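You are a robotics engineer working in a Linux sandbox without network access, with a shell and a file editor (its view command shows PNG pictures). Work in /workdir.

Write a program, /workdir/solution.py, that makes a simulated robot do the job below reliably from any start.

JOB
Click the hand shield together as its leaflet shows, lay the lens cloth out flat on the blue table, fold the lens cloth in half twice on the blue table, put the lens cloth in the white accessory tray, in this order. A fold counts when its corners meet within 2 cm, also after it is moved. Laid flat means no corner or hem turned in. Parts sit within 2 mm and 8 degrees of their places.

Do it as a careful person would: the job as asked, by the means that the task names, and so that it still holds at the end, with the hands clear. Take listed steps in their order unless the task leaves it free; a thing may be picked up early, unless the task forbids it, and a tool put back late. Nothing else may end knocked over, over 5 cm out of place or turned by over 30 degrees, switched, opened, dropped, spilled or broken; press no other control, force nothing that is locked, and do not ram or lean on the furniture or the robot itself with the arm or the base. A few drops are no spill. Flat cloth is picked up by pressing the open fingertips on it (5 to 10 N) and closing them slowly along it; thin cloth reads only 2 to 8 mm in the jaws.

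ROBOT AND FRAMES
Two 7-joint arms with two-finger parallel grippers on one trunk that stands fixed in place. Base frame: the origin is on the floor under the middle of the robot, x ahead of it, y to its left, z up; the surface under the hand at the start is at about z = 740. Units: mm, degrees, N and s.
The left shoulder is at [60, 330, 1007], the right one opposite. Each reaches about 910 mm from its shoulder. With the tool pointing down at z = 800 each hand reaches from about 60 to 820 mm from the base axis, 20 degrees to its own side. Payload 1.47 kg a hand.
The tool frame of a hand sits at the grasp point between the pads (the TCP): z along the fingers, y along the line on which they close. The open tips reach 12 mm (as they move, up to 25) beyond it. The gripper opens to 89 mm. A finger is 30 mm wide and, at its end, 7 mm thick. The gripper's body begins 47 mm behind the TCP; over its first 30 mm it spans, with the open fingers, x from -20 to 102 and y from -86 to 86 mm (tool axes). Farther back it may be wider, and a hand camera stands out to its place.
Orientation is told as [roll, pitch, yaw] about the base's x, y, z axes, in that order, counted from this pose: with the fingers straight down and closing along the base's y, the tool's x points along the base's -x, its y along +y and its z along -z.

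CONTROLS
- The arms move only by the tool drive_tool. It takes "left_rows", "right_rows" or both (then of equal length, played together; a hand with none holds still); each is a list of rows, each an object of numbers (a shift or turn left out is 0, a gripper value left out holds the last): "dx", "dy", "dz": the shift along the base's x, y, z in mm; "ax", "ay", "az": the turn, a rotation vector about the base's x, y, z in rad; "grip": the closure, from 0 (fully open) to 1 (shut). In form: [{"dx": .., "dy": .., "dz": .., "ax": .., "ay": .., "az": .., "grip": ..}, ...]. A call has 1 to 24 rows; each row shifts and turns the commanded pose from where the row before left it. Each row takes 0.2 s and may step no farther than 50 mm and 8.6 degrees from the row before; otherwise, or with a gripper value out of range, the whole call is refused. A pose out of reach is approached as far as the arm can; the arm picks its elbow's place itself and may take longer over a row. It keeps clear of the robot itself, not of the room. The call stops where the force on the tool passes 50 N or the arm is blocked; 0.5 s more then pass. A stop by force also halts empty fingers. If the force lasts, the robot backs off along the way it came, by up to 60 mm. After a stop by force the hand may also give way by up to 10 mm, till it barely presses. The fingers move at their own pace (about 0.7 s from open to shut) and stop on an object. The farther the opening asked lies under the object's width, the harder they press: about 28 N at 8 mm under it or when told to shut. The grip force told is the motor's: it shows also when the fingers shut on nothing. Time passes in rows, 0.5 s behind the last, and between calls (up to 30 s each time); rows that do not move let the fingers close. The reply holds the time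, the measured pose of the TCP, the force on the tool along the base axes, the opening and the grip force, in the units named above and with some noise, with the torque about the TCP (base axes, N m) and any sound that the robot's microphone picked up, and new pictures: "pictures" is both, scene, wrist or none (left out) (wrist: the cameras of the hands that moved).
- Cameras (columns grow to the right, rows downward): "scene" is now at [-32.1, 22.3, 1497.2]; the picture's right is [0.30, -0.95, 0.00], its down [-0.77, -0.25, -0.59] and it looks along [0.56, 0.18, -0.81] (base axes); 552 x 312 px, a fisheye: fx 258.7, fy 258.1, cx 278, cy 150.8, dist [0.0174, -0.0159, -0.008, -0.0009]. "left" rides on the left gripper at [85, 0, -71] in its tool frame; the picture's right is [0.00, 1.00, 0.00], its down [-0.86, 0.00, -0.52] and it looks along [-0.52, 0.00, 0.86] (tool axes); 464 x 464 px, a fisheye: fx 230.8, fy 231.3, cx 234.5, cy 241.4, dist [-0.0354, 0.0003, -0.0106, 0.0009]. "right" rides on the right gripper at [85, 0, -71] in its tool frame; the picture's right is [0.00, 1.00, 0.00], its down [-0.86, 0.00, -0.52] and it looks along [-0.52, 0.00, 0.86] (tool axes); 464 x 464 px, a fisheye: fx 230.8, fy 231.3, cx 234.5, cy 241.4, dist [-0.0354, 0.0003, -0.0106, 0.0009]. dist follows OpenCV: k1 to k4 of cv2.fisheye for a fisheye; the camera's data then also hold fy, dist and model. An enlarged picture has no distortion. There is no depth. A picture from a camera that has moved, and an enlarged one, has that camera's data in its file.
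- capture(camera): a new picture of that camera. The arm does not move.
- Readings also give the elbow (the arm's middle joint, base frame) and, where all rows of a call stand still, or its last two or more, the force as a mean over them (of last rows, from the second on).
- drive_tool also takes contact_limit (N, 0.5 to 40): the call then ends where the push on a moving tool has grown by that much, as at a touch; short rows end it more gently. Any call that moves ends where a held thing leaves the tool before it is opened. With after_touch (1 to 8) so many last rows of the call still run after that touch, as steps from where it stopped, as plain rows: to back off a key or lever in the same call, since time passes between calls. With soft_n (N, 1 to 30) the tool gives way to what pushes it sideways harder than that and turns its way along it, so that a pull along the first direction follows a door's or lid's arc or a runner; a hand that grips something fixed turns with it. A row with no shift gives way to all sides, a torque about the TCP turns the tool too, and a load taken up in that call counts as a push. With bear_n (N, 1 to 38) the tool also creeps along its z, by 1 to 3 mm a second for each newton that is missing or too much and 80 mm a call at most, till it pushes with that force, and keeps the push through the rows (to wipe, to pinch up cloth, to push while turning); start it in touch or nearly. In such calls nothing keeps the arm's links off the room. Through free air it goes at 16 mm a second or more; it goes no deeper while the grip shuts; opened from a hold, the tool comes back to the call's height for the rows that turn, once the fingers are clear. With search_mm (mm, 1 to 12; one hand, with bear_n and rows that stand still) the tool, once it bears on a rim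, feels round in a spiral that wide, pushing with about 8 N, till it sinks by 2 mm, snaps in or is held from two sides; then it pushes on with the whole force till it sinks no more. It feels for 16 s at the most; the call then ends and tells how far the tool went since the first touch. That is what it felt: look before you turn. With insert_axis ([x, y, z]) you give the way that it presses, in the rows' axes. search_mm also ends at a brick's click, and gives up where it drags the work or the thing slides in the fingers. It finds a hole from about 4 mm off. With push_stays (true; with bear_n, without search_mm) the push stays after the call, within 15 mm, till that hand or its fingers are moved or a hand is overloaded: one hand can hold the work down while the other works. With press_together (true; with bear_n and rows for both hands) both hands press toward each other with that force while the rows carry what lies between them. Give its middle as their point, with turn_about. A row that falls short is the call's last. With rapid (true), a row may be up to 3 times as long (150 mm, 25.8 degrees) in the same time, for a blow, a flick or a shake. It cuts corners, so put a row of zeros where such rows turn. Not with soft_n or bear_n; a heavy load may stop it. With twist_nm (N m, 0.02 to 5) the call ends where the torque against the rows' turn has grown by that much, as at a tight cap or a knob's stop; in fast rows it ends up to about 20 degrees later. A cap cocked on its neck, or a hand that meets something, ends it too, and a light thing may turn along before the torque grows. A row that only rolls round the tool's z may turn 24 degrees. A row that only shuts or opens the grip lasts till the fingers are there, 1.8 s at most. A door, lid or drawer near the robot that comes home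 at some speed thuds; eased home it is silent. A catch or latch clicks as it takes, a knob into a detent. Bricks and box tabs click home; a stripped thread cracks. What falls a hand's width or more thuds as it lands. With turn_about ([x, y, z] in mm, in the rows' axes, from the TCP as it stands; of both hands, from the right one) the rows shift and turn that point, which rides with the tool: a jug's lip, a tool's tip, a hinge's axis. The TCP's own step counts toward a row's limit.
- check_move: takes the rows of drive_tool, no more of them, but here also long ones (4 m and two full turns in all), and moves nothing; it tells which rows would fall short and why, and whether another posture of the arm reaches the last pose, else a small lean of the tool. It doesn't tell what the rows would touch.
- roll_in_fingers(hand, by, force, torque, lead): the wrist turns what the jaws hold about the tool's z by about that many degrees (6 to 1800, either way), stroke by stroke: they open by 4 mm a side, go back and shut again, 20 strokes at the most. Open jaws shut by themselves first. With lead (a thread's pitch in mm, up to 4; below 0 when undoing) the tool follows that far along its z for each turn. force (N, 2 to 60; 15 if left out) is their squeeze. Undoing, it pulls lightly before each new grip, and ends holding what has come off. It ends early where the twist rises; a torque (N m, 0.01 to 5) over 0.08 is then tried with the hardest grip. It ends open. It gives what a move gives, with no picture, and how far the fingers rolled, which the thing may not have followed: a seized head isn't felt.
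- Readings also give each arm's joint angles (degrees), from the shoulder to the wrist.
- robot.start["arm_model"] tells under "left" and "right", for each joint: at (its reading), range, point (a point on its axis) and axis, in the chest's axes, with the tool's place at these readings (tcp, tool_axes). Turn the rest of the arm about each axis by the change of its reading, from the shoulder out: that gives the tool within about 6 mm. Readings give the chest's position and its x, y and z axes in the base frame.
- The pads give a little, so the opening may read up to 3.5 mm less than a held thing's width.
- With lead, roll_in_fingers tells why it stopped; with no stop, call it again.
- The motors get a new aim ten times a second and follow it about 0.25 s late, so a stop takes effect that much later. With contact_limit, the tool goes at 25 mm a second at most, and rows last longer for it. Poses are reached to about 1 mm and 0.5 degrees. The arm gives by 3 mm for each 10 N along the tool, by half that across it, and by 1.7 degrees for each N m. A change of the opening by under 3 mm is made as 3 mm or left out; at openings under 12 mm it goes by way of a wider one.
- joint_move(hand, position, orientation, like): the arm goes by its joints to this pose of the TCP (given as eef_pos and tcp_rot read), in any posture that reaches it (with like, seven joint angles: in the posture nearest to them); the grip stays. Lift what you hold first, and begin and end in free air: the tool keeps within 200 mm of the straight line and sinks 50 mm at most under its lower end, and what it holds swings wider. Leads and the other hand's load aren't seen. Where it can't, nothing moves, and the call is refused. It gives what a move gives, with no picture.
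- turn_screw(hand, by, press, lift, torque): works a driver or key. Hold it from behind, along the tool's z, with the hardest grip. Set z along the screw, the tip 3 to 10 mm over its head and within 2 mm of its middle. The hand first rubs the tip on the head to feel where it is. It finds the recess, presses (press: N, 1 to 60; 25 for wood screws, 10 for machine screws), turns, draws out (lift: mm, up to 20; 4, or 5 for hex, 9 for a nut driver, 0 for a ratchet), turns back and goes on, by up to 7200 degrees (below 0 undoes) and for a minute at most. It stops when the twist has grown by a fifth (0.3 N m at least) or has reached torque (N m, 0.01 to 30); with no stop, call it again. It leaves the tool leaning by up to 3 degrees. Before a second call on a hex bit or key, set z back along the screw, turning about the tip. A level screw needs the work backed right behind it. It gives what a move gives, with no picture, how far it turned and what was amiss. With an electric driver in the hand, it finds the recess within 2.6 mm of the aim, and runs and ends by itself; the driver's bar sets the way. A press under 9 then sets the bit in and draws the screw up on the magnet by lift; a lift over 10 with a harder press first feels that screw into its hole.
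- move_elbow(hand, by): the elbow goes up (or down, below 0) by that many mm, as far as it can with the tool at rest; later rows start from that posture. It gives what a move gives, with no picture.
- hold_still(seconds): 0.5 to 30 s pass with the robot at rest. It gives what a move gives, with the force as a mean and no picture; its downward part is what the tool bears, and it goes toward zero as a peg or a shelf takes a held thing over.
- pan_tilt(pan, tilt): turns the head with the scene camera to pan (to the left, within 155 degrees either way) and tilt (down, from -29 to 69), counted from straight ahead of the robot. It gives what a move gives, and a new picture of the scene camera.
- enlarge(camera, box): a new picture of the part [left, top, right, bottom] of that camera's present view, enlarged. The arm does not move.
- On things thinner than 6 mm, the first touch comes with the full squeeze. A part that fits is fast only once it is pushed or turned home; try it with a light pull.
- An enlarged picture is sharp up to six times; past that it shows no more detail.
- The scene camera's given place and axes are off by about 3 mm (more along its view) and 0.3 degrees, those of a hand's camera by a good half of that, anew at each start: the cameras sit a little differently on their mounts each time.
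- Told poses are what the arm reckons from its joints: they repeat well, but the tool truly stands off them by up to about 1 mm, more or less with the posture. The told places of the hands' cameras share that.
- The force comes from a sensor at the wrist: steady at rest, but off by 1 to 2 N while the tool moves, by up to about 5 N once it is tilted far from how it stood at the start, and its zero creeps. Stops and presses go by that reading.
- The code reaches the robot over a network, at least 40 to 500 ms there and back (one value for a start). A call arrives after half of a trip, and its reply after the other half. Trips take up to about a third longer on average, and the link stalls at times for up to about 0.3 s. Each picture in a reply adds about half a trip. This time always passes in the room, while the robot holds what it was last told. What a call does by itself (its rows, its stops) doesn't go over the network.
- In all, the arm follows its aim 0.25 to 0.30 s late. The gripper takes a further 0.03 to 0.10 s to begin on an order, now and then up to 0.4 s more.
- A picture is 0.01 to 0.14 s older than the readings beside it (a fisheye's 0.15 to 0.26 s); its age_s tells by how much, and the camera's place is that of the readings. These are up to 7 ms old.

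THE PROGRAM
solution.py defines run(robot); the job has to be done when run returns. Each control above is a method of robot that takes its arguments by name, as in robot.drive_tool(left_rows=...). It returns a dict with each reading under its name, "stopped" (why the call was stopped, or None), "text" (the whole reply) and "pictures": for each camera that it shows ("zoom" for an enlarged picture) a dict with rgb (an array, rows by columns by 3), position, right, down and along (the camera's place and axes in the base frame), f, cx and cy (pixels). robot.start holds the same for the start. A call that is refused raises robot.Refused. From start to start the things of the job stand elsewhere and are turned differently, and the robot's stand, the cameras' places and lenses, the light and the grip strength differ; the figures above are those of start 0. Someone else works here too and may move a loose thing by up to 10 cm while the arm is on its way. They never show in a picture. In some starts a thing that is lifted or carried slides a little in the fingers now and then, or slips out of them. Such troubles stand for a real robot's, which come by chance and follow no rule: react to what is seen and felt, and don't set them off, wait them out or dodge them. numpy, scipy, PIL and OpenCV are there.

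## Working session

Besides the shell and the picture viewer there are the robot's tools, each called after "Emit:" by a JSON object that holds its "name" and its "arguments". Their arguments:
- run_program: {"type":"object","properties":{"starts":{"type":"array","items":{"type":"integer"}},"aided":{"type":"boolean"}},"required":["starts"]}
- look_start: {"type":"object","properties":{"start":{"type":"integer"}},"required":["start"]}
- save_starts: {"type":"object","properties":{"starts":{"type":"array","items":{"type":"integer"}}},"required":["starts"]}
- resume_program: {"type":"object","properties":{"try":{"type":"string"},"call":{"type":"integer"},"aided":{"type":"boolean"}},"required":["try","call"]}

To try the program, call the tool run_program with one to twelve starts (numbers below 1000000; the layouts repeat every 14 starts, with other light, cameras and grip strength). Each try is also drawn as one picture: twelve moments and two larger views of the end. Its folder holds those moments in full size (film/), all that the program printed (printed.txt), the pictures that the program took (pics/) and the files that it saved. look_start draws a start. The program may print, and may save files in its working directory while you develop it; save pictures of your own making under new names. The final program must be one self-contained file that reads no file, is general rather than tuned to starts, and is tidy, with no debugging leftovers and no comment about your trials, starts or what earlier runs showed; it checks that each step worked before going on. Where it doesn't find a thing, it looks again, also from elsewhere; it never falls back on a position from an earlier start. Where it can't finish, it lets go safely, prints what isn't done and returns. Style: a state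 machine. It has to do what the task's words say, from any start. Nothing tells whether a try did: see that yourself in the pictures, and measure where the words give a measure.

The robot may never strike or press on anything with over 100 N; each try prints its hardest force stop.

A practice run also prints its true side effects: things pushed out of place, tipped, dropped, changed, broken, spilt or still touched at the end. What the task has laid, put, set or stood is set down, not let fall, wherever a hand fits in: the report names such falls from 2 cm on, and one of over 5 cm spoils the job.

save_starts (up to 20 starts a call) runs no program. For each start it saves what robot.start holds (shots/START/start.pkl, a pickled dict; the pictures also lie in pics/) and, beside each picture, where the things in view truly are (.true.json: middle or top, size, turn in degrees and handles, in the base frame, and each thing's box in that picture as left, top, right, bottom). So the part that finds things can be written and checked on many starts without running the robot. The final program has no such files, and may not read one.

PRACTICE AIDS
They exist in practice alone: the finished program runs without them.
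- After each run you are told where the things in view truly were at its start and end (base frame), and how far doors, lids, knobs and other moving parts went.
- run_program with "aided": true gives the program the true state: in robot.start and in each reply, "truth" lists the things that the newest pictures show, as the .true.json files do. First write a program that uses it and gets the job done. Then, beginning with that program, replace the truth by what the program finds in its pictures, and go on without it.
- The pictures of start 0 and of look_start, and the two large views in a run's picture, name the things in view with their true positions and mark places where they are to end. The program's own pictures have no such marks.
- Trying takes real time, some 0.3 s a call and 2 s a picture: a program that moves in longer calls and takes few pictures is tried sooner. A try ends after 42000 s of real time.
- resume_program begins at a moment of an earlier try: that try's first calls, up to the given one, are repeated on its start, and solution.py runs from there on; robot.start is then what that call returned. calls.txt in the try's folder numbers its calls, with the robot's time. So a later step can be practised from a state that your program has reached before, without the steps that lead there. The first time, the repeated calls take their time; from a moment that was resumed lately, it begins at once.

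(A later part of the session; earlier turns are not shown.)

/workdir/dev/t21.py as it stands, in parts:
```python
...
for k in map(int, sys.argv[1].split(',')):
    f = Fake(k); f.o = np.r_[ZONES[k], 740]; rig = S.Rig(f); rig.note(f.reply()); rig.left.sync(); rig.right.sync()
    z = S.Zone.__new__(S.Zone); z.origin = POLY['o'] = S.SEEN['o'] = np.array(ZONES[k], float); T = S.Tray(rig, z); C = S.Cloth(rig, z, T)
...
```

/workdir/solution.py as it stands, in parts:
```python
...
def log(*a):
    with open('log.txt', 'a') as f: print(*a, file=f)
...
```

```bash
cd /workdir/dev; sed -i 's/f = Fake(k); /f = Fake(k); f.grip = 2.0; /' t21.py; python3 t21.py 0,1,7 round 2>&1 | cut -c1-170 | head -70
```

```text
==== layout 0
  t1 r [ 141 -367  240] lean 0 margin 30 J[   7    0   69 -144] gap (305, 5, 5, '[ 141 -367  265]')
  joint_move right [ 330. -480. 1020.]
  t5 r [  10 -802  255] lean 0 margin 42 J[  0   0  75 -29] gap (377, 1, 1, '[  10 -802  280]')
-- round
  t26 l [188  61 112] lean 7 margin 45 J[ 10   8  39 -44] gap (405, 1, 1, '[  10 -802  280]')
  t27 l [188  61   5] lean 7 margin 42 J[  6   9  20 -46] gap (457, 1, 1, '[  10 -802  280]')
  t29 l [188  61   2] lean 7 margin 42 J[  3  11  20 -48] gap (480, 1, 1, '[  10 -802  280]')
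  t31 l [188  61  14] lean 7 margin 42 J[  2  11  22 -48] gap (474, 1, 1, '[  10 -802  280]')
  t36 l [78 51 60] lean 0 margin 10 J[ 4  1 35 -8] gap (376, 1, 1, '[  10 -802  280]')
  t37 l [195  90  60] lean 0 margin 34 J[ 1  0 39 -9] gap (440, 1, 1, '[  10 -802  280]')
  t39 l [265 120 150] lean 0 margin 58 J[  0   0  58 -12] gap (476, 1, 1, '[  10 -802  280]')
  t43 r [  0  15 115] lean 34 margin 25 J[  5 -19  10  18] gap (106, 0, 5, '[ -6   2 135]')
  t44 r [  0  15 115] lean 34 margin 78 J[  5 -19  10  18] gap (106, 0, 5, '[ -6   2 135]')
  t45 r [ 54  64 101] lean 24 margin 45 J[ 10 -13  37   7] gap (105, 2, 4, '[ 50  54 124]')
  t46 r [ 54  64 101] lean 24 margin 45 J[  9 -11  36   6] gap (105, 2, 4, '[ 50  54 124]')
  t48 r [87 65  9] lean 24 margin 37 J[ 7 -9 31  2] gap (117, 6, 5, '[83 56 55]')
  t50 r [87 65  5] lean 24 margin 37 J[ 4 -5 31  0] gap (122, 6, 5, '[83 56 28]')
  t51 r [87 65 17] lean 24 margin 38 J[ 4 -4 31  0] gap (120, 6, 5, '[83 56 40]')
  t52 l [265 120 200] lean 0 margin 77 J[  0   0  65 -12] r [87 65 67] lean 24 margin 38 J[ 3 -3 36  0] gap (119, 6, 5, '[83 56 65]')
  t55 l [-48 276 285] lean 0 margin 52 J[-11  -5  78 -46] r [-48  55 285] lean 44 margin 45 J[ -5 -13  17  19] gap (58, 5, 5, '[ 43  46 215]')
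  t59 l [290 261  48] lean 0 margin 28 J[  2  -1  51 -23] r [290  40  48] lean 60 margin 29 J[ 16  -7  -8 -20] gap (42, 0, 5, '[-55  37 211]')
  t61 l [290 261 118] lean 0 margin 67 J[  1   0  60 -24] gap (141, 5, 5, '[278  22  60]')
  t63 l [104 195 246] lean 5 margin 51 J[  0   3  63 -30] gap (138, 5, 5, '[278  22  60]')
  t64 l [ 99 159  98] lean 11 margin 27 J[  0  10  29 -35] gap (116, 5, 5, '[278  22  60]')
  t65 l [ 99 159  98] lean 11 margin 27 J[  0  10  29 -35] gap (115, 5, 5, '[278  22  60]')
  t67 l [127 159   5] lean 11 margin 28 J[  1  21  11 -42] gap (83, 5, 5, '[278  22  60]')
  t69 l [127 159   3] lean 11 margin 31 J[  1  22  10 -43] gap (82, 5, 5, '[278  22  60]')
  t70 l [127 159  15] lean 11 margin 30 J[  0  20  13 -41] gap (83, 5, 5, '[278  22  60]')
  t71 l [127 159  45] lean 11 margin 30 J[ -2  15  18 -37] gap (92, 5, 5, '[278  22  60]')
  t72 l [127 159  95] lean 11 margin 31 J[ -2   9  28 -32] r [290  40  98] lean 60 margin 33 J[ 15  -7  -7 -18] gap (92, 5, 5, '[278  22 110]')
  t75 l [-48 249 285] lean 0 margin 34 J[ -7  -4  79 -44] r [-48  55 285] lean 45 margin 46 J[ -7 -11  17  17] gap (73, 0, 5, '[-55  39 303]')
  t77 l [-48 317 285] lean 0 margin 50 J[ -8  -2  76 -52] gap (63, 0, 5, '[-55  39 303]')
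  t81 l [290 302  48] lean 0 margin 35 J[  2  -2  53 -26] r [290  40  48] lean 60 margin 29 J[ 16  -6  -8 -21] gap (42, 0, 5, '[-55  37 211]')
  t82 l [290 302  48] lean 0 margin 65 J[  2  -1  53 -27] r [290  40  48] lean 60 margin 29 J[ 16  -7  -8 -20] gap (181, 5, 5, '[278  22  60]')
  t84 l [290 302 118] lean 0 margin 61 J[  1   0  62 -27] r [276  18 103] lean 60 margin 29 J[ 14  -8 -13 -16] gap (181, 5, 5, '[278  22  60]')
  t86 r [  10 -150  150] lean 15 margin 57 J[ 18   5  40 -10] gap (180, 0, 5, '[  10 -156  174]')
  t88 r [  10 -230  250] lean 0 margin 68 J[ 4  0 71 12] gap (181, 0, 5, '[  10 -175  199]')
==== layout 1
  t6 r [ -40 -652  255] lean 0 margin 39 J[ -4  -2  75 -26] gap (329, 5, 5, '[  64 -333  286]')
  joint_move left [566. 532. 991.]
-- round
  t26 l [188  61 112] lean 8 margin 51 J[ 10   1  39 -21] gap (425, 1, 1, '[ -40 -652  280]')
  t27 l [188  61   5] lean 8 margin 52 J[  6   1  22 -21] gap (459, 1, 1, '[ -40 -652  280]')
  t29 l [188  61   2] lean 8 margin 52 J[  3   3  22 -23] gap (466, 1, 1, '[ -40 -652  280]')
  t31 l [188  61  14] lean 8 margin 52 J[  3   3  24 -23] gap (462, 1, 1, '[ -40 -652  280]')
  t36 l [78 51 60] lean 0 margin 23 J[ 0  0 36 15] gap (419, 3, 1, '[ -40 -652  280]')
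  t37 l [195  90  60] lean 0 margin 46 J[-2  1 43  6] gap (440, 1, 1, '[ -40 -652  280]')
  t39 l [265 120 150] lean 0 margin 69 J[-2  1 61  2] gap (462, 1, 1, '[ -40 -652  280]')
  t43 r [  0  15 115] lean 34 margin 21 J[ -1 -18   0  19] gap (186, 1, 4, '[ -8   3 135]')
  t44 r [  0  15 115] lean 34 margin 51 J[  0 -18   0  19] gap (186, 1, 4, '[ -8   3 135]')
  t45 r [ 56  63 101] lean 24 margin 63 J[ 10 -12  21   9] gap (121, 4, 5, '[ 50  54 124]')
  t46 r [ 56  63 101] lean 24 margin 76 J[  9 -11  21   8] gap (121, 4, 5, '[ 50  54 124]')
  t47 r [91 67  9] lean 24 margin 74 J[  6 -10  13   5] gap (110, 6, 5, '[85 58 55]')
  t49 r [91 67  5] lean 24 margin 73 J[ 5 -8 13  3] gap (115, 6, 5, '[85 58 28]')
  t50 r [91 67 17] lean 24 margin 74 J[ 5 -7 14  2] gap (112, 6, 5, '[85 58 40]')
  t51 l [265 120 200] lean 0 margin 68 J[-2  0 68  3] r [91 67 67] lean 24 margin 76 J[ 5 -6 19  1] gap (112, 6, 5, '[85 58 65]')
  t54 l [-48 272 285] lean 0 margin 44 J[ -8  -5  81 -17] r [-48  55 285] lean 26 margin 73 J[ 4 -7 40 13] gap (41, 5, 5, '[ 44  51 217]')
  t58 l [290 257  48] lean 0 margin 19 J[ 0  0 51 -8] r [290  40  48] lean 26 margin 34 J[  9   0  35 -18] gap (74, 5, 5, '[187  33  74]')
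  t60 l [290 257 118] lean 0 margin 66 J[ 0  0 60 -9] gap (76, 5, 5, '[284  31  70]')
  t62 l [104 195 246] lean 6 margin 52 J[ 1  1 62 -6] gap (88, 5, 5, '[284  31  70]')
  t63 l [ 99 159  98] lean 12 margin 30 J[ 3  2 27 -3] gap (90, 5, 5, '[284  31  70]')
  t64 l [ 99 159  98] lean 12 margin 30 J[ 2  1 27 -3] gap (90, 5, 5, '[284  31  70]')
  t66 l [127 159   5] lean 12 margin 31 J[ 1  0  9 -2] gap (63, 5, 5, '[284  31  70]')
  t68 l [127 159   3] lean 12 margin 33 J[ 1  1  9 -2] gap (64, 5, 5, '[284  31  70]')
  t69 l [127 159  15] lean 12 margin 33 J[ 0  1 11 -2] gap (63, 5, 5, '[284  31  70]')
  t70 l [127 159  45] lean 12 margin 33 J[ 0  1 17 -2] gap (65, 5, 5, '[284  31  70]')
  t71 l [127 159  95] lean 12 margin 34 J[ 0  0 26 -2] r [290  40  98] lean 27 margin 34 J[  7   1  37 -18] gap (65, 5, 5, '[284  31  95]')
  t74 l [-48 249 285] lean 0 margin 36 J[ -5  -3  82 -15] r [-48  55 285] lean 26 margin 47 J[ 3 -7 40 13] gap (48, 5, 5, '[182  36 192]')
  t76 l [-48 317 285] lean 0 margin 43 J[ -9  -5  80 -25] gap (65, 5, 5, '[-54  46 307]')
```

Emit:
{"name": "run_program", "arguments": {"starts": [112,113,114,115,116,117,118,119,120,121,122,123], "aided": true}}

```text
start 112: the program ran to its end; ended at 585 s after 328 calls; force stops 0; side effects: none; picture: runs/039_start112/film.png
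truly, at the start (base frame, mm): clear cover glass middle [640.0, 12.0, 759.0], turned -90.0 degrees; dark green filter glass middle [560.0, 12.0, 759.0], turned -90.0 degrees; clear cover glass middle [480.0, 12.0, 759.0], turned -90.0 degrees; yellow glass retainer middle [360.0, -14.0, 756.0], turned 65.0 degrees; black shield grip middle [346.0, 214.0, 762.0], turned 180.0 degrees; lens cloth middle [489.0, 511.0, 760.0], its own corners [[486.0, 614.0, 741.0], [547.0, 531.0, 741.0], [427.0, 400.0, 741.0], [446.0, 423.0, 780.0]], 22% lying open; blue table top [670.0, 490.0, 740.0], turned -90.0 degrees; white accessory tray top [519.0, 743.0, 744.0], turned -71.0 degrees; hand shield middle [554.0, 208.0, 766.0], turned -90.0 degrees; short kitting board middle [520.0, 130.0, 749.0], turned -90.0 degrees
truly, at the end (base frame, mm): clear cover glass middle [640.0, 12.0, 759.0], turned -90.0 degrees; dark green filter glass middle [560.0, 12.0, 759.0], turned -90.0 degrees; clear cover glass middle [480.0, 12.0, 759.0], turned -90.0 degrees; yellow glass retainer middle [360.0, -14.0, 756.0], turned 65.0 degrees; black shield grip middle [346.0, 214.0, 762.0], turned 180.0 degrees; lens cloth middle [479.0, 494.0, 743.0], its own corners [[607.0, 343.0, 741.0], [607.0, 632.0, 756.0], [381.0, 654.0, 742.0], [328.0, 364.0, 741.0]], 85% lying open; blue table top [670.0, 490.0, 740.0], turned -90.0 degrees; white accessory tray top [518.0, 746.0, 744.0], turned -71.0 degrees; white accessory tray middle [518.0, 746.0, 755.0], turned -71.0 degrees; hand shield middle [554.0, 208.0, 766.0], turned -90.0 degrees
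Not done: put in the clear cover glass; put in the dark green filter glass; put in the clear cover glass; put in the yellow retainer; put in the black grip; lay the lens cloth out flat; fold it in half; fold it in half again; put it in the tray

start 113: the program ran to its end; ended at 584 s after 319 calls; force stops 0; side effects: none; picture: runs/039_start113/film.png
truly, at the start (base frame, mm): clear cover glass middle [690.0, -138.0, 759.0], turned -90.0 degrees; dark green filter glass middle [610.0, -138.0, 759.0], turned -90.0 degrees; clear cover glass middle [530.0, -138.0, 759.0], turned -90.0 degrees; yellow glass retainer middle [432.0, -171.0, 756.0], turned -151.0 degrees; black shield grip middle [434.0, 55.0, 771.0], turned 0.0 degrees; lens cloth middle [617.0, 288.0, 759.0], its own corners [[638.0, 390.0, 741.0], [673.0, 303.0, 743.0], [537.0, 215.0, 741.0], [530.0, 227.0, 741.0]], 24% lying open; blue table top [720.0, 340.0, 740.0], turned -90.0 degrees; white accessory tray top [570.0, 580.0, 744.0], turned -77.0 degrees; short kitting board middle [570.0, -20.0, 749.0], turned -90.0 degrees; hand shield middle [604.0, 58.0, 766.0], turned -90.0 degrees
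truly, at the end (base frame, mm): clear cover glass middle [690.0, -138.0, 759.0], turned -90.0 degrees; dark green filter glass middle [610.0, -138.0, 759.0], turned -90.0 degrees; clear cover glass middle [530.0, -138.0, 759.0], turned -90.0 degrees; yellow glass retainer middle [432.0, -171.0, 756.0], turned -151.0 degrees; black shield grip middle [434.0, 55.0, 771.0], turned 0.0 degrees; lens cloth middle [535.0, 341.0, 743.0], its own corners [[387.0, 209.0, 742.0], [462.0, 477.0, 741.0], [570.0, 458.0, 741.0], [596.0, 201.0, 756.0]], 74% lying open; blue table top [720.0, 340.0, 740.0], turned -90.0 degrees; white accessory tray top [569.0, 582.0, 744.0], turned -77.0 degrees; white accessory tray middle [569.0, 582.0, 755.0], turned -77.0 degrees
LAY_BACK: stopped in row 3 (right hand): the held thing left the tool; the commanded pose is now the measured one
Not done: put in the clear cover glass; put in the dark green filter glass; put in the clear cover glass; put in the yellow retainer; put in the black grip; lay the lens cloth out flat; fold it in half; fold it in half again; put it in the tray

start 114: the program ran to its end; ended at 619 s after 371 calls; force stops 0; side effects: none; picture: runs/039_start114/film.png
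truly, at the start (base frame, mm): clear cover glass middle [640.0, 12.0, 759.0], turned -90.0 degrees; dark green filter glass middle [560.0, 12.0, 759.0], turned -90.0 degrees; clear cover glass middle [480.0, 12.0, 759.0], turned -90.0 degrees; yellow glass retainer middle [383.0, -55.0, 756.0], turned 46.0 degrees; black shield grip middle [384.0, 205.0, 771.0], turned 0.0 degrees; lens cloth middle [461.0, 463.0, 760.0], its own corners [[434.0, 566.0, 741.0], [471.0, 438.0, 741.0], [422.0, 347.0, 741.0], [493.0, 382.0, 770.0]], 21% lying open; blue table top [670.0, 490.0, 740.0], turned -90.0 degrees; white accessory tray top [500.0, 763.0, 744.0], turned -86.0 degrees; hand shield middle [554.0, 208.0, 766.0], turned -90.0 degrees; short kitting board middle [520.0, 130.0, 749.0], turned -90.0 degrees
truly, at the end (base frame, mm): clear cover glass middle [640.0, 12.0, 759.0], turned -90.0 degrees; dark green filter glass middle [560.0, 12.0, 759.0], turned -90.0 degrees; clear cover glass middle [480.0, 12.0, 759.0], turned -90.0 degrees; yellow glass retainer middle [383.0, -55.0, 756.0], turned 46.0 degrees; black shield grip middle [384.0, 205.0, 771.0], turned 0.0 degrees; lens cloth middle [379.0, 501.0, 727.0], its own corners [[513.0, 645.0, 742.0], [495.0, 364.0, 756.0], [309.0, 362.0, 653.0], [305.0, 644.0, 653.0]], 68% lying open; blue table top [670.0, 490.0, 740.0], turned -90.0 degrees; white accessory tray top [499.0, 764.0, 744.0], turned -85.0 degrees; white accessory tray middle [499.0, 764.0, 755.0], turned -85.0 degrees; hand shield middle [554.0, 208.0, 766.0], turned -90.0 degrees
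SPREAD_CLOTH: no corner trails within reach
SPREAD_CLOTH: more than one corner trails
SPREAD_CLOTH: the cloth has slipped from the fingers
Not done: put in the clear cover glass; put in the dark green filter glass; put in the clear cover glass; put in the yellow retainer; put in the black grip; lay the lens cloth out flat; fold it in half; fold it in half again; put it in the tray

start 115: the program ran to its end; ended at 586 s after 349 calls; force stops 0; side effects: none; picture: runs/039_start115/film.png
truly, at the start (base frame, mm): clear cover glass middle [640.0, 12.0, 759.0], turned -90.0 degrees; dark green filter glass middle [560.0, 12.0, 759.0], turned -90.0 degrees; clear cover glass middle [480.0, 12.0, 759.0], turned -90.0 degrees; yellow glass retainer middle [374.0, -32.0, 756.0], turned -180.0 degrees; black shield grip middle [384.0, 205.0, 771.0], turned 0.0 degrees; lens cloth middle [537.0, 446.0, 756.0], its own corners [[516.0, 540.0, 741.0], [588.0, 472.0, 741.0], [502.0, 329.0, 750.0], [447.0, 358.0, 741.0]], 27% lying open; blue table top [670.0, 490.0, 740.0], turned -90.0 degrees; white accessory tray top [560.0, 733.0, 744.0], turned -90.0 degrees; hand shield middle [554.0, 208.0, 766.0], turned -90.0 degrees; short kitting board middle [520.0, 130.0, 749.0], turned -90.0 degrees; shield leaflet middle [821.0, 439.0, 873.0], turned -86.0 degrees
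truly, at the end (base frame, mm): clear cover glass middle [640.0, 12.0, 759.0], turned -90.0 degrees; dark green filter glass middle [560.0, 12.0, 759.0], turned -90.0 degrees; clear cover glass middle [480.0, 12.0, 759.0], turned -90.0 degrees; yellow glass retainer middle [374.0, -32.0, 756.0], turned -180.0 degrees; black shield grip middle [384.0, 205.0, 771.0], turned 0.0 degrees; lens cloth middle [509.0, 455.0, 746.0], its own corners [[644.0, 599.0, 747.0], [357.0, 576.0, 752.0], [383.0, 323.0, 741.0], [612.0, 329.0, 741.0]], 79% lying open; blue table top [670.0, 490.0, 740.0], turned -90.0 degrees; white accessory tray top [560.0, 735.0, 744.0], turned -90.0 degrees; white accessory tray middle [560.0, 735.0, 755.0], turned -90.0 degrees; hand shield middle [554.0, 208.0, 766.0], turned -90.0 degrees
SPREAD_CLOTH: the cloth is still doubled
Not done: put in the clear cover glass; put in the dark green filter glass; put in the clear cover glass; put in the yellow retainer; put in the black grip; lay the lens cloth out flat; fold it in half; fold it in half again; put it in the tray

start 116: the program ran to its end; ended at 599 s after 320 calls; force stops 0; side effects: none; picture: runs/039_start116/film.png
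truly, at the start (base frame, mm): clear cover glass middle [690.0, -138.0, 759.0], turned -90.0 degrees; dark green filter glass middle [610.0, -138.0, 759.0], turned -90.0 degrees; clear cover glass middle [530.0, -138.0, 759.0], turned -90.0 degrees; yellow glass retainer middle [412.0, -225.0, 753.0], turned 81.0 degrees; black shield grip middle [434.0, 55.0, 771.0], turned 0.0 degrees; lens cloth middle [524.0, 328.0, 759.0], its own corners [[500.0, 421.0, 741.0], [573.0, 345.0, 741.0], [487.0, 219.0, 741.0], [482.0, 248.0, 741.0]], 19% lying open; blue table top [720.0, 340.0, 740.0], turned -90.0 degrees; white accessory tray top [551.0, 582.0, 744.0], turned -72.0 degrees; hand shield middle [604.0, 58.0, 766.0], turned -90.0 degrees; white accessory tray middle [551.0, 582.0, 755.0], turned -72.0 degrees; shield leaflet middle [902.0, 272.0, 873.0], turned -93.0 degrees; short kitting board middle [570.0, -20.0, 749.0], turned -90.0 degrees
truly, at the end (base frame, mm): clear cover glass middle [690.0, -138.0, 759.0], turned -90.0 degrees; dark green filter glass middle [610.0, -138.0, 759.0], turned -90.0 degrees; clear cover glass middle [530.0, -138.0, 759.0], turned -90.0 degrees; yellow glass retainer middle [412.0, -225.0, 753.0], turned 81.0 degrees; black shield grip middle [434.0, 55.0, 771.0], turned 0.0 degrees; lens cloth middle [426.0, 327.0, 725.0], its own corners [[350.0, 202.0, 640.0], [547.0, 174.0, 742.0], [555.0, 466.0, 743.0], [361.0, 481.0, 654.0]], 68% lying open; blue table top [720.0, 340.0, 740.0], turned -90.0 degrees; white accessory tray top [551.0, 583.0, 744.0], turned -72.0 degrees; white accessory tray middle [551.0, 583.0, 755.0], turned -72.0 degrees
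SPREAD_CLOTH: no corner trails within reach
Not done: put in the clear cover glass; put in the dark green filter glass; put in the clear cover glass; put in the yellow retainer; put in the black grip; lay the lens cloth out flat; fold it in half; fold it in half again; put it in the tray

start 117: the program ran to its end; ended at 646 s after 322 calls; force stops 0; side effects: none; picture: runs/039_start117/film.png
truly, at the start (base frame, mm): clear cover glass middle [690.0, -138.0, 759.0], turned -90.0 degrees; dark green filter glass middle [610.0, -138.0, 759.0], turned -90.0 degrees; clear cover glass middle [530.0, -138.0, 759.0], turned -90.0 degrees; yellow glass retainer middle [419.0, -192.0, 756.0], turned 33.0 degrees; black shield grip middle [434.0, 55.0, 771.0], turned 0.0 degrees; lens cloth middle [566.0, 354.0, 757.0], its own corners [[563.0, 451.0, 741.0], [623.0, 362.0, 742.0], [509.0, 255.0, 741.0], [557.0, 278.0, 760.0]], 20% lying open; blue table top [720.0, 340.0, 740.0], turned -90.0 degrees; white accessory tray top [503.0, 583.0, 744.0], turned -95.0 degrees; short kitting board middle [570.0, -20.0, 749.0], turned -90.0 degrees; hand shield middle [604.0, 58.0, 766.0], turned -90.0 degrees
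truly, at the end (base frame, mm): clear cover glass middle [690.0, -138.0, 759.0], turned -90.0 degrees; dark green filter glass middle [610.0, -138.0, 759.0], turned -90.0 degrees; clear cover glass middle [530.0, -138.0, 759.0], turned -90.0 degrees; yellow glass retainer middle [419.0, -192.0, 756.0], turned 33.0 degrees; black shield grip middle [434.0, 55.0, 771.0], turned 0.0 degrees; lens cloth middle [577.0, 300.0, 746.0], its own corners [[451.0, 200.0, 741.0], [442.0, 431.0, 746.0], [623.0, 421.0, 742.0], [679.0, 225.0, 763.0]], 66% lying open; blue table top [720.0, 340.0, 740.0], turned -90.0 degrees; white accessory tray top [502.0, 586.0, 744.0], turned -95.0 degrees; white accessory tray middle [502.0, 586.0, 755.0], turned -95.0 degrees
SPREAD_CLOTH: no corner trails within reach
SPREAD_CLOTH: more than one corner trails
Not done: put in the clear cover glass; put in the dark green filter glass; put in the clear cover glass; put in the yellow retainer; put in the black grip; lay the lens cloth out flat; fold it in half; fold it in half again; put it in the tray

start 118: the program ran to its end; ended at 584 s after 338 calls; force stops 0; side effects: none; picture: runs/039_start118/film.png
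truly, at the start (base frame, mm): clear cover glass middle [640.0, 12.0, 759.0], turned -90.0 degrees; dark green filter glass middle [560.0, 12.0, 759.0], turned -90.0 degrees; clear cover glass middle [480.0, 12.0, 759.0], turned -90.0 degrees; yellow glass retainer middle [393.0, -8.0, 756.0], turned -116.0 degrees; black shield grip middle [384.0, 205.0, 771.0], turned 0.0 degrees; lens cloth middle [473.0, 495.0, 757.0], its own corners [[466.0, 591.0, 741.0], [524.0, 494.0, 741.0], [419.0, 395.0, 741.0], [456.0, 423.0, 752.0]], 17% lying open; blue table top [670.0, 490.0, 740.0], turned -90.0 degrees; white accessory tray top [501.0, 779.0, 744.0], turned -111.0 degrees; short kitting board middle [520.0, 130.0, 749.0], turned -90.0 degrees; hand shield middle [554.0, 208.0, 766.0], turned -90.0 degrees
truly, at the end (base frame, mm): clear cover glass middle [640.0, 12.0, 759.0], turned -90.0 degrees; dark green filter glass middle [560.0, 12.0, 759.0], turned -90.0 degrees; clear cover glass middle [480.0, 12.0, 759.0], turned -90.0 degrees; yellow glass retainer middle [393.0, -8.0, 756.0], turned -116.0 degrees; black shield grip middle [384.0, 205.0, 771.0], turned 0.0 degrees; lens cloth middle [383.0, 485.0, 728.0], its own corners [[511.0, 337.0, 743.0], [511.0, 628.0, 748.0], [290.0, 621.0, 663.0], [305.0, 346.0, 652.0]], 72% lying open; blue table top [670.0, 490.0, 740.0], turned -90.0 degrees; white accessory tray top [501.0, 780.0, 744.0], turned -110.0 degrees; white accessory tray middle [501.0, 780.0, 755.0], turned -110.0 degrees; hand shield middle [554.0, 208.0, 766.0], turned -90.0 degrees
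SPREAD_CLOTH: no corner trails within reach
Not done: put in the clear cover glass; put in the dark green filter glass; put in the clear cover glass; put in the yellow retainer; put in the black grip; lay the lens cloth out flat; fold it in half; fold it in half again; put it in the tray

start 119: the program ran to its end; ended at 594 s after 315 calls; force stops 0; side effects: none; picture: runs/039_start119/film.png
truly, at the start (base frame, mm): clear cover glass middle [690.0, -188.0, 759.0], turned -90.0 degrees; dark green filter glass middle [610.0, -188.0, 759.0], turned -90.0 degrees; clear cover glass middle [530.0, -188.0, 759.0], turned -90.0 degrees; yellow glass retainer middle [446.0, -244.0, 756.0], turned 113.0 degrees; black shield grip middle [434.0, 5.0, 771.0], turned 0.0 degrees; lens cloth middle [575.0, 262.0, 760.0], its own corners [[566.0, 359.0, 741.0], [634.0, 281.0, 743.0], [538.0, 159.0, 741.0], [574.0, 181.0, 760.0]], 19% lying open; blue table top [720.0, 290.0, 740.0], turned -90.0 degrees; white accessory tray top [634.0, 535.0, 744.0], turned -92.0 degrees; short kitting board middle [570.0, -70.0, 749.0], turned -90.0 degrees; hand shield middle [604.0, 8.0, 766.0], turned -90.0 degrees
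truly, at the end (base frame, mm): clear cover glass middle [690.0, -188.0, 759.0], turned -90.0 degrees; dark green filter glass middle [610.0, -188.0, 759.0], turned -90.0 degrees; clear cover glass middle [530.0, -188.0, 759.0], turned -90.0 degrees; yellow glass retainer middle [446.0, -244.0, 756.0], turned 113.0 degrees; black shield grip middle [434.0, 5.0, 771.0], turned 0.0 degrees; lens cloth middle [533.0, 277.0, 743.0], its own corners [[381.0, 416.0, 741.0], [619.0, 379.0, 741.0], [644.0, 154.0, 741.0], [390.0, 182.0, 741.0]], 85% lying open; blue table top [720.0, 290.0, 740.0], turned -90.0 degrees; white accessory tray top [633.0, 535.0, 744.0], turned -92.0 degrees; white accessory tray middle [633.0, 535.0, 755.0], turned -92.0 degrees
SPREAD_CLOTH: no corner trails within reach
Not done: put in the clear cover glass; put in the dark green filter glass; put in the clear cover glass; put in the yellow retainer; put in the black grip; lay the lens cloth out flat; fold it in half; fold it in half again; put it in the tray

start 120: the program ran to its end; ended at 605 s after 367 calls; force stops 0; side effects: none; picture: runs/039_start120/film.png
truly, at the start (base frame, mm): clear cover glass middle [690.0, -138.0, 759.0], turned -90.0 degrees; dark green filter glass middle [610.0, -138.0, 759.0], turned -90.0 degrees; clear cover glass middle [530.0, -138.0, 759.0], turned -90.0 degrees; yellow glass retainer middle [448.0, -138.0, 756.0], turned -90.0 degrees; black shield grip middle [434.0, 55.0, 771.0], turned 0.0 degrees; lens cloth middle [574.0, 271.0, 760.0], its own corners [[549.0, 383.0, 741.0], [624.0, 298.0, 742.0], [525.0, 169.0, 755.0], [575.0, 186.0, 791.0]], 21% lying open; blue table top [720.0, 340.0, 740.0],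 turned -90.0 degrees; white accessory tray top [552.0, 615.0, 744.0], turned -71.0 degrees; short kitting board middle [570.0, -20.0, 749.0], turned -90.0 degrees; hand shield middle [603.0, 58.0, 766.0], turned -90.0 degrees
truly, at the end (base frame, mm): clear cover glass middle [690.0, -138.0, 759.0], turned -90.0 degrees; dark green filter glass middle [610.0, -138.0, 759.0], turned -90.0 degrees; clear cover glass middle [530.0, -138.0, 759.0], turned -90.0 degrees; yellow glass retainer middle [448.0, -138.0, 756.0], turned -90.0 degrees; black shield grip middle [434.0, 55.0, 771.0], turned 0.0 degrees; lens cloth middle [645.0, 325.0, 750.0], its own corners [[660.0, 464.0, 741.0], [597.0, 257.0, 763.0], [646.0, 199.0, 755.0], [615.0, 268.0, 764.0]], 24% lying open; blue table top [720.0, 340.0, 740.0], turned -90.0 degrees; white accessory tray top [552.0, 617.0, 744.0], turned -72.0 degrees; white accessory tray middle [552.0, 617.0, 755.0], turned -72.0 degrees
FOLD_ONCE: stopped in row 1 (left hand): the held thing left the tool; the commanded pose is now the measured one
LAY_BACK: stopped in row 1 (left hand): the held thing left the tool; the commanded pose is now the measured one
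SPREAD_CLOTH: more than one corner trails
SPREAD_CLOTH: the cloth is still doubled
Not done: put in the clear cover glass; put in the dark green filter glass; put in the clear cover glass; put in the yellow retainer; put in the black grip; lay the lens cloth out flat; fold it in half; fold it in half again; put it in the tray

start 121: the program ran to its end; ended at 611 s after 320 calls; force stops 0; side effects: none; picture: runs/039_start121/film.png
truly, at the start (base frame, mm): clear cover glass middle [640.0, 12.0, 759.0], turned -90.0 degrees; dark green filter glass middle [560.0, 12.0, 759.0], turned -90.0 degrees; clear cover glass middle [480.0, 12.0, 759.0], turned -90.0 degrees; yellow glass retainer middle [398.0, 12.0, 756.0], turned -90.0 degrees; black shield grip middle [384.0, 205.0, 771.0], turned 0.0 degrees; lens cloth middle [533.0, 503.0, 761.0], its own corners [[516.0, 611.0, 741.0], [579.0, 518.0, 742.0], [475.0, 407.0, 741.0], [559.0, 428.0, 747.0]], 20% lying open; blue table top [670.0, 490.0, 740.0], turned -90.0 degrees; white accessory tray top [500.0, 758.0, 744.0], turned -89.0 degrees; short kitting board middle [520.0, 130.0, 749.0], turned -90.0 degrees; hand shield middle [554.0, 208.0, 766.0], turned -90.0 degrees
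truly, at the end (base frame, mm): clear cover glass middle [640.0, 12.0, 759.0], turned -90.0 degrees; dark green filter glass middle [560.0, 12.0, 759.0], turned -90.0 degrees; clear cover glass middle [480.0, 12.0, 759.0], turned -90.0 degrees; yellow glass retainer middle [398.0, 12.0, 756.0], turned -90.0 degrees; black shield grip middle [384.0, 205.0, 771.0], turned 0.0 degrees; lens cloth middle [555.0, 445.0, 748.0], its own corners [[587.0, 337.0, 741.0], [378.0, 467.0, 748.0], [536.0, 465.0, 741.0], [566.0, 444.0, 748.0]], 34% lying open; blue table top [670.0, 490.0, 740.0], turned -90.0 degrees; white accessory tray top [500.0, 758.0, 744.0], turned -89.0 degrees; white accessory tray middle [500.0, 758.0, 755.0], turned -89.0 degrees; hand shield middle [554.0, 208.0, 766.0], turned -90.0 degrees
SPREAD_CLOTH: no corner trails within reach
Not done: put in the clear cover glass; put in the dark green filter glass; put in the clear cover glass; put in the yellow retainer; put in the black grip; lay the lens cloth out flat; fold it in half; fold it in half again; put it in the tray

start 122: the program ran to its end; ended at 643 s after 307 calls; force stops 0; side effects: none; picture: runs/039_start122/film.png
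truly, at the start (base frame, mm): clear cover glass middle [640.0, 12.0, 759.0], turned -90.0 degrees; dark green filter glass middle [560.0, 12.0, 759.0], turned -90.0 degrees; clear cover glass middle [480.0, 12.0, 759.0], turned -90.0 degrees; yellow glass retainer middle [355.0, -69.0, 753.0], turned 83.0 degrees; black shield grip middle [374.0, 258.0, 764.0], turned 21.0 degrees; lens cloth middle [520.0, 543.0, 760.0], its own corners [[517.0, 641.0, 741.0], [579.0, 552.0, 741.0], [447.0, 447.0, 742.0], [474.0, 462.0, 744.0]], 26% lying open; blue table top [670.0, 490.0, 740.0], turned -90.0 degrees; white accessory tray top [512.0, 785.0, 744.0], turned -105.0 degrees; short kitting board middle [520.0, 130.0, 749.0], turned -90.0 degrees; hand shield middle [554.0, 208.0, 766.0], turned -90.0 degrees; shield leaflet middle [803.0, 402.0, 873.0], turned -91.0 degrees
truly, at the end (base frame, mm): clear cover glass middle [640.0, 12.0, 759.0], turned -90.0 degrees; dark green filter glass middle [560.0, 12.0, 759.0], turned -90.0 degrees; clear cover glass middle [480.0, 12.0, 759.0], turned -90.0 degrees; yellow glass retainer middle [355.0, -69.0, 753.0], turned 83.0 degrees; black shield grip middle [374.0, 258.0, 764.0], turned 20.0 degrees; lens cloth middle [567.0, 504.0, 746.0], its own corners [[648.0, 621.0, 746.0], [410.0, 589.0, 741.0], [577.0, 565.0, 748.0], [645.0, 372.0, 765.0]], 49% lying open; blue table top [670.0, 490.0, 740.0], turned -90.0 degrees; white accessory tray top [512.0, 787.0, 744.0], turned -105.0 degrees; white accessory tray middle [512.0, 787.0, 755.0], turned -105.0 degrees
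SPREAD_CLOTH: the cloth is still doubled
SPREAD_CLOTH: the fingers have not caught the cloth
SPREAD_CLOTH: the cloth is still doubled
SPREAD_CLOTH: no corner trails within reach
Not done: put in the clear cover glass; put in the dark green filter glass; put in the clear cover glass; put in the yellow retainer; put in the black grip; lay the lens cloth out flat; fold it in half; fold it in half again; put it in the tray

start 123: the program ran to its end; ended at 590 s after 339 calls; force stops 0; side effects: none; picture: runs/039_start123/film.png
truly, at the start (base frame, mm): clear cover glass middle [690.0, -188.0, 759.0], turned -90.0 degrees; dark green filter glass middle [610.0, -188.0, 759.0], turned -90.0 degrees; clear cover glass middle [530.0, -188.0, 759.0], turned -90.0 degrees; yellow glass retainer middle [419.0, -261.0, 755.0], turned -126.0 degrees; black shield grip middle [434.0, 5.0, 771.0], turned 0.0 degrees; lens cloth middle [609.0, 289.0, 760.0], its own corners [[601.0, 386.0, 741.0], [653.0, 289.0, 742.0], [552.0, 202.0, 742.0], [566.0, 228.0, 778.0]], 18% lying open; blue table top [720.0, 290.0, 740.0], turned -90.0 degrees; white accessory tray top [596.0, 521.0, 744.0], turned -103.0 degrees; short kitting board middle [570.0, -70.0, 749.0], turned -90.0 degrees; hand shield middle [604.0, 8.0, 766.0], turned -90.0 degrees
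truly, at the end (base frame, mm): clear cover glass middle [690.0, -188.0, 759.0], turned -90.0 degrees; dark green filter glass middle [610.0, -188.0, 759.0], turned -90.0 degrees; clear cover glass middle [530.0, -188.0, 759.0], turned -90.0 degrees; yellow glass retainer middle [419.0, -261.0, 755.0], turned -126.0 degrees; black shield grip middle [434.0, 5.0, 771.0], turned 0.0 degrees; lens cloth middle [438.0, 276.0, 732.0], its own corners [[340.0, 307.0, 692.0], [361.0, 165.0, 653.0], [558.0, 136.0, 745.0], [566.0, 363.0, 766.0]], 62% lying open; blue table top [720.0, 290.0, 740.0], turned -90.0 degrees; white accessory tray top [594.0, 523.0, 744.0], turned -103.0 degrees; white accessory tray middle [594.0, 523.0, 755.0], turned -103.0 degrees
SPREAD_CLOTH: more than one corner trails
Not done: put in the clear cover glass; put in the dark green filter glass; put in the clear cover glass; put in the yellow retainer; put in the black grip; lay the lens cloth out flat; fold it in half; fold it in half again; put it in the tray
```

```bash
cd /workdir/runs; wc -l 039_*/pinch.jsonl; cat > /workdir/dev/flow.py <<'E'
import sys,glob,re
for d in sorted(glob.glob(f'/workdir/runs/{int(sys.argv[1]):03d}_start*'), key=lambda d:int(d.split('start')[-1])):
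    out=[]
    for l in open(d+'/log.txt'):
        if l.startswith('=='):
            w=l.split()
            if w[1] not in ('JUDGE_CLOTH','FREE_CLOTH','PREPARE','WITHDRAW'): out.append(w[1].replace('_CLOTH','').replace('LAY_BACK','LAY').replace('FOLD_ONCE','F1').replace('FOLD_AGAIN','F2')+(w[2][1:] if w[1]!='SLIDE_CLOTH' else ''))
        elif l.startswith('!!'): out.append('!'+l[3:].strip().replace('the ','')[:14].replace(' ','_'))
        elif l.startswith('  shape'):
            m=re.search(r'size \[ *([\d.]+) +([\d.]+).*misfit \[ *([-\d.]+) +([-\d.]+) +([-\d.]+)',l)
            a=l.split()[3]
            out.append('(%dx%d/%d)'%(float(m[1]),float(m[2]),max(float(m[k]) for k in (3,4,5))) if m else '(%s)'%a)
    print(d.split('start')[-1],' '.join(out)); print()
E
python3 /workdir/dev/flow.py 39
```

```text
   10 039_start112/pinch.jsonl
    4 039_start113/pinch.jsonl
    2 039_start114/pinch.jsonl
   12 039_start115/pinch.jsonl
    6 039_start116/pinch.jsonl
    6 039_start118/pinch.jsonl
    6 039_start119/pinch.jsonl
   10 039_start120/pinch.jsonl
    4 039_start121/pinch.jsonl
   60 total
112 MAKE_ROOM13 (121x179/50) SPREAD34 (0.48) (255x284/15) SLIDE (253x285/16) LAY151 (205x290/6) SLIDE (296x290/6) (274x291/20) LAY235 (208x293/5) SLIDE (298x291/5) (276x294/9) LAY316 (210x293/4) SLIDE (297x292/5) (273x294/6) LAY396 (211x291/5) SLIDE (297x290/6) (276x294/16) LAY482 (210x292/4) SLIDE (296x290/5) RETURN_TRAY563

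113 MAKE_ROOM15 (114x192/25) SPREAD38 (154x204/53) (249x294/16) LAY133 (205x294/9) SLIDE (297x291/7) (276x289/8) LAY218 (212x292/6) SLIDE (296x289/7) SLIDE (286x295/8) (263x295/10) LAY308 (209x293/14) SLIDE (297x290/15) TURN356 (270x288/26) SLIDE (271x294/20) LAY424 !stopped_in_row (140x158/27) SPREAD458 (205x250/66) (249x291/22) SLIDE RETURN_TRAY562

114 MAKE_ROOM11 (102x197/36) SPREAD32 (0.42) (260x247/40) SLIDE (265x257/48) LAY134 (213x242/27) SLIDE (294x258/37) TURN180 (289x302/67) SPREAD223 !no_corner_trai (198x156/68) SPREAD252 !more_than_one_ (226x119/59) SPREAD293 (159x240/52) !cloth_has_slip (275x142/72) SPREAD382 (178x239/69) (266x288/27) SLIDE (268x287/30) LAY483 (206x295/4) SLIDE (296x293/6) (279x291/6) LAY561 RETURN_TRAY597

115 MAKE_ROOM12 (0.28) SPREAD32 (100x228/49) !cloth_is_still (95x240/52) SPREAD107 (0.46) (259x285/21) SLIDE (255x286/17) LAY207 (207x290/9) SLIDE (295x290/6) (283x295/7) (280x294/7) SLIDE (283x294/5) (279x295/9) LAY390 (209x292/6) SLIDE (295x290/5) (268x291/11) LAY468 (214x266/22) SLIDE (296x285/49) TURN512 RETURN_TRAY563

116 MAKE_ROOM16 (87x188/21) SPREAD41 !no_corner_trai (209x113/53) SPREAD83 (146x241/53) (252x282/13) LAY181 (186x297/12) SLIDE (297x291/7) (272x290/11) LAY261 (206x293/10) SLIDE (296x288/9) LAY322 (206x292/8) SLIDE (295x291/8) (274x291/13) LAY406 (208x292/7) SLIDE (295x290/9) (271x292/7) LAY489 (205x292/6) SLIDE (296x288/9) LAY541 RETURN_TRAY577

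117 MAKE_ROOM16 (0.19) SPREAD40 !no_corner_trai (263x90/40) SPREAD83 !more_than_one_ (201x138/71) SPREAD146 (0.38) (239x262/17) LAY249 (205x263/26) SLIDE (296x260/28) TURN299 (262x269/33) SLIDE (290x287/13) LAY365 (208x265/24) SLIDE (295x265/24) TURN418 (257x260/43) LAY462 (187x283/22) SLIDE (267x287/12) SPREAD514 (0.56) RETURN_TRAY622

118 MAKE_ROOM11 (0.16) SPREAD31 !no_corner_trai (222x100/49) SPREAD65 (0.51) (253x293/41) LAY162 (210x290/6) SLIDE (298x290/7) (282x293/8) LAY232 (211x289/8) SLIDE (297x288/7) (269x288/13) LAY312 (213x286/8) SLIDE (298x287/9) (277x290/10) LAY389 (214x288/8) SLIDE (298x287/9) LAY435 (215x287/8) SLIDE (297x286/10) LAY483 (213x288/8) SLIDE (298x287/10) LAY530 RETURN_TRAY562

119 MAKE_ROOM15 (110x166/61) SPREAD40 !no_corner_trai (253x108/33) SPREAD83 (210x207/66) (251x290/27) SLIDE (252x288/12) LAY181 (183x293/6) SLIDE (297x289/5) (271x293/16) LAY264 (205x294/8) SLIDE (297x291/5) (273x294/15) LAY347 (199x299/11) SLIDE (298x293/5) (278x294/14) LAY434 (195x279/17) SLIDE (296x264/23) TURN483 (272x259/25) LAY524 (210x267/30) SLIDE RETURN_TRAY570

120 MAKE_ROOM12 (87x210/28) SPREAD34 (0.46) (297x265/19) LAY121 (214x237/35) SLIDE (297x245/35) TURN163 (289x291/6) (287x293/9) (283x294/8) (271x295/14) LAY292 (221x293/10) SLIDE (295x289/9) (282x292/6) (287x295/8) (256x291/10) LAY428 !stopped_in_row (0.57) SPREAD458 !more_than_one_ (220x147/53) SPREAD528 (0.25) !cloth_is_still RETURN_TRAY587

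121 MAKE_ROOM14 (94x179/34) SPREAD38 (175x257/68) (255x293/8) SLIDE (241x291/19) LAY151 (206x294/3) SLIDE (297x292/4) (282x295/6) LAY259 (214x261/36) SLIDE (296x266/49) TURN310 (252x257/45) SLIDE (255x282/43) SLIDE (289x290/12) LAY389 (215x288/8) SLIDE (296x288/11) LAY439 (213x289/8) SLIDE (297x288/11) LAY492 (206x290/7) SLIDE (297x291/10) SPREAD544 !no_corner_trai RETURN_TRAY589

122 MAKE_ROOM16 (111x172/27) SPREAD44 (142x159/64) !cloth_is_still (0.26) SPREAD119 !fingers_have_n (83x221/32) SPREAD136 (151x241/34) !cloth_is_still (157x236/24) SPREAD212 (158x218/46) (295x247/13) SLIDE (290x249/9) LAY330 (205x221/20) SPREAD369 (132x219/48) (129x216/41) SPREAD472 !no_corner_trai (239x111/33) SPREAD513 (162x256/64) RETURN_TRAY617

123 MAKE_ROOM14 (156x115/47) SPREAD37 (0.62) (248x246/24) LAY130 (208x261/4) SLIDE (297x260/13) TURN189 (238x291/19) SLIDE (266x291/8) LAY240 (192x291/9) SLIDE (269x291/12) LAY285 (190x291/14) SLIDE (269x289/13) LAY332 (186x291/7) SLIDE (269x289/13) SPREAD378 (171x254/69) (0.42) SPREAD483 !more_than_one_ (229x227/28) SLIDE (241x233/39) LAY539 RETURN_TRAY571
```

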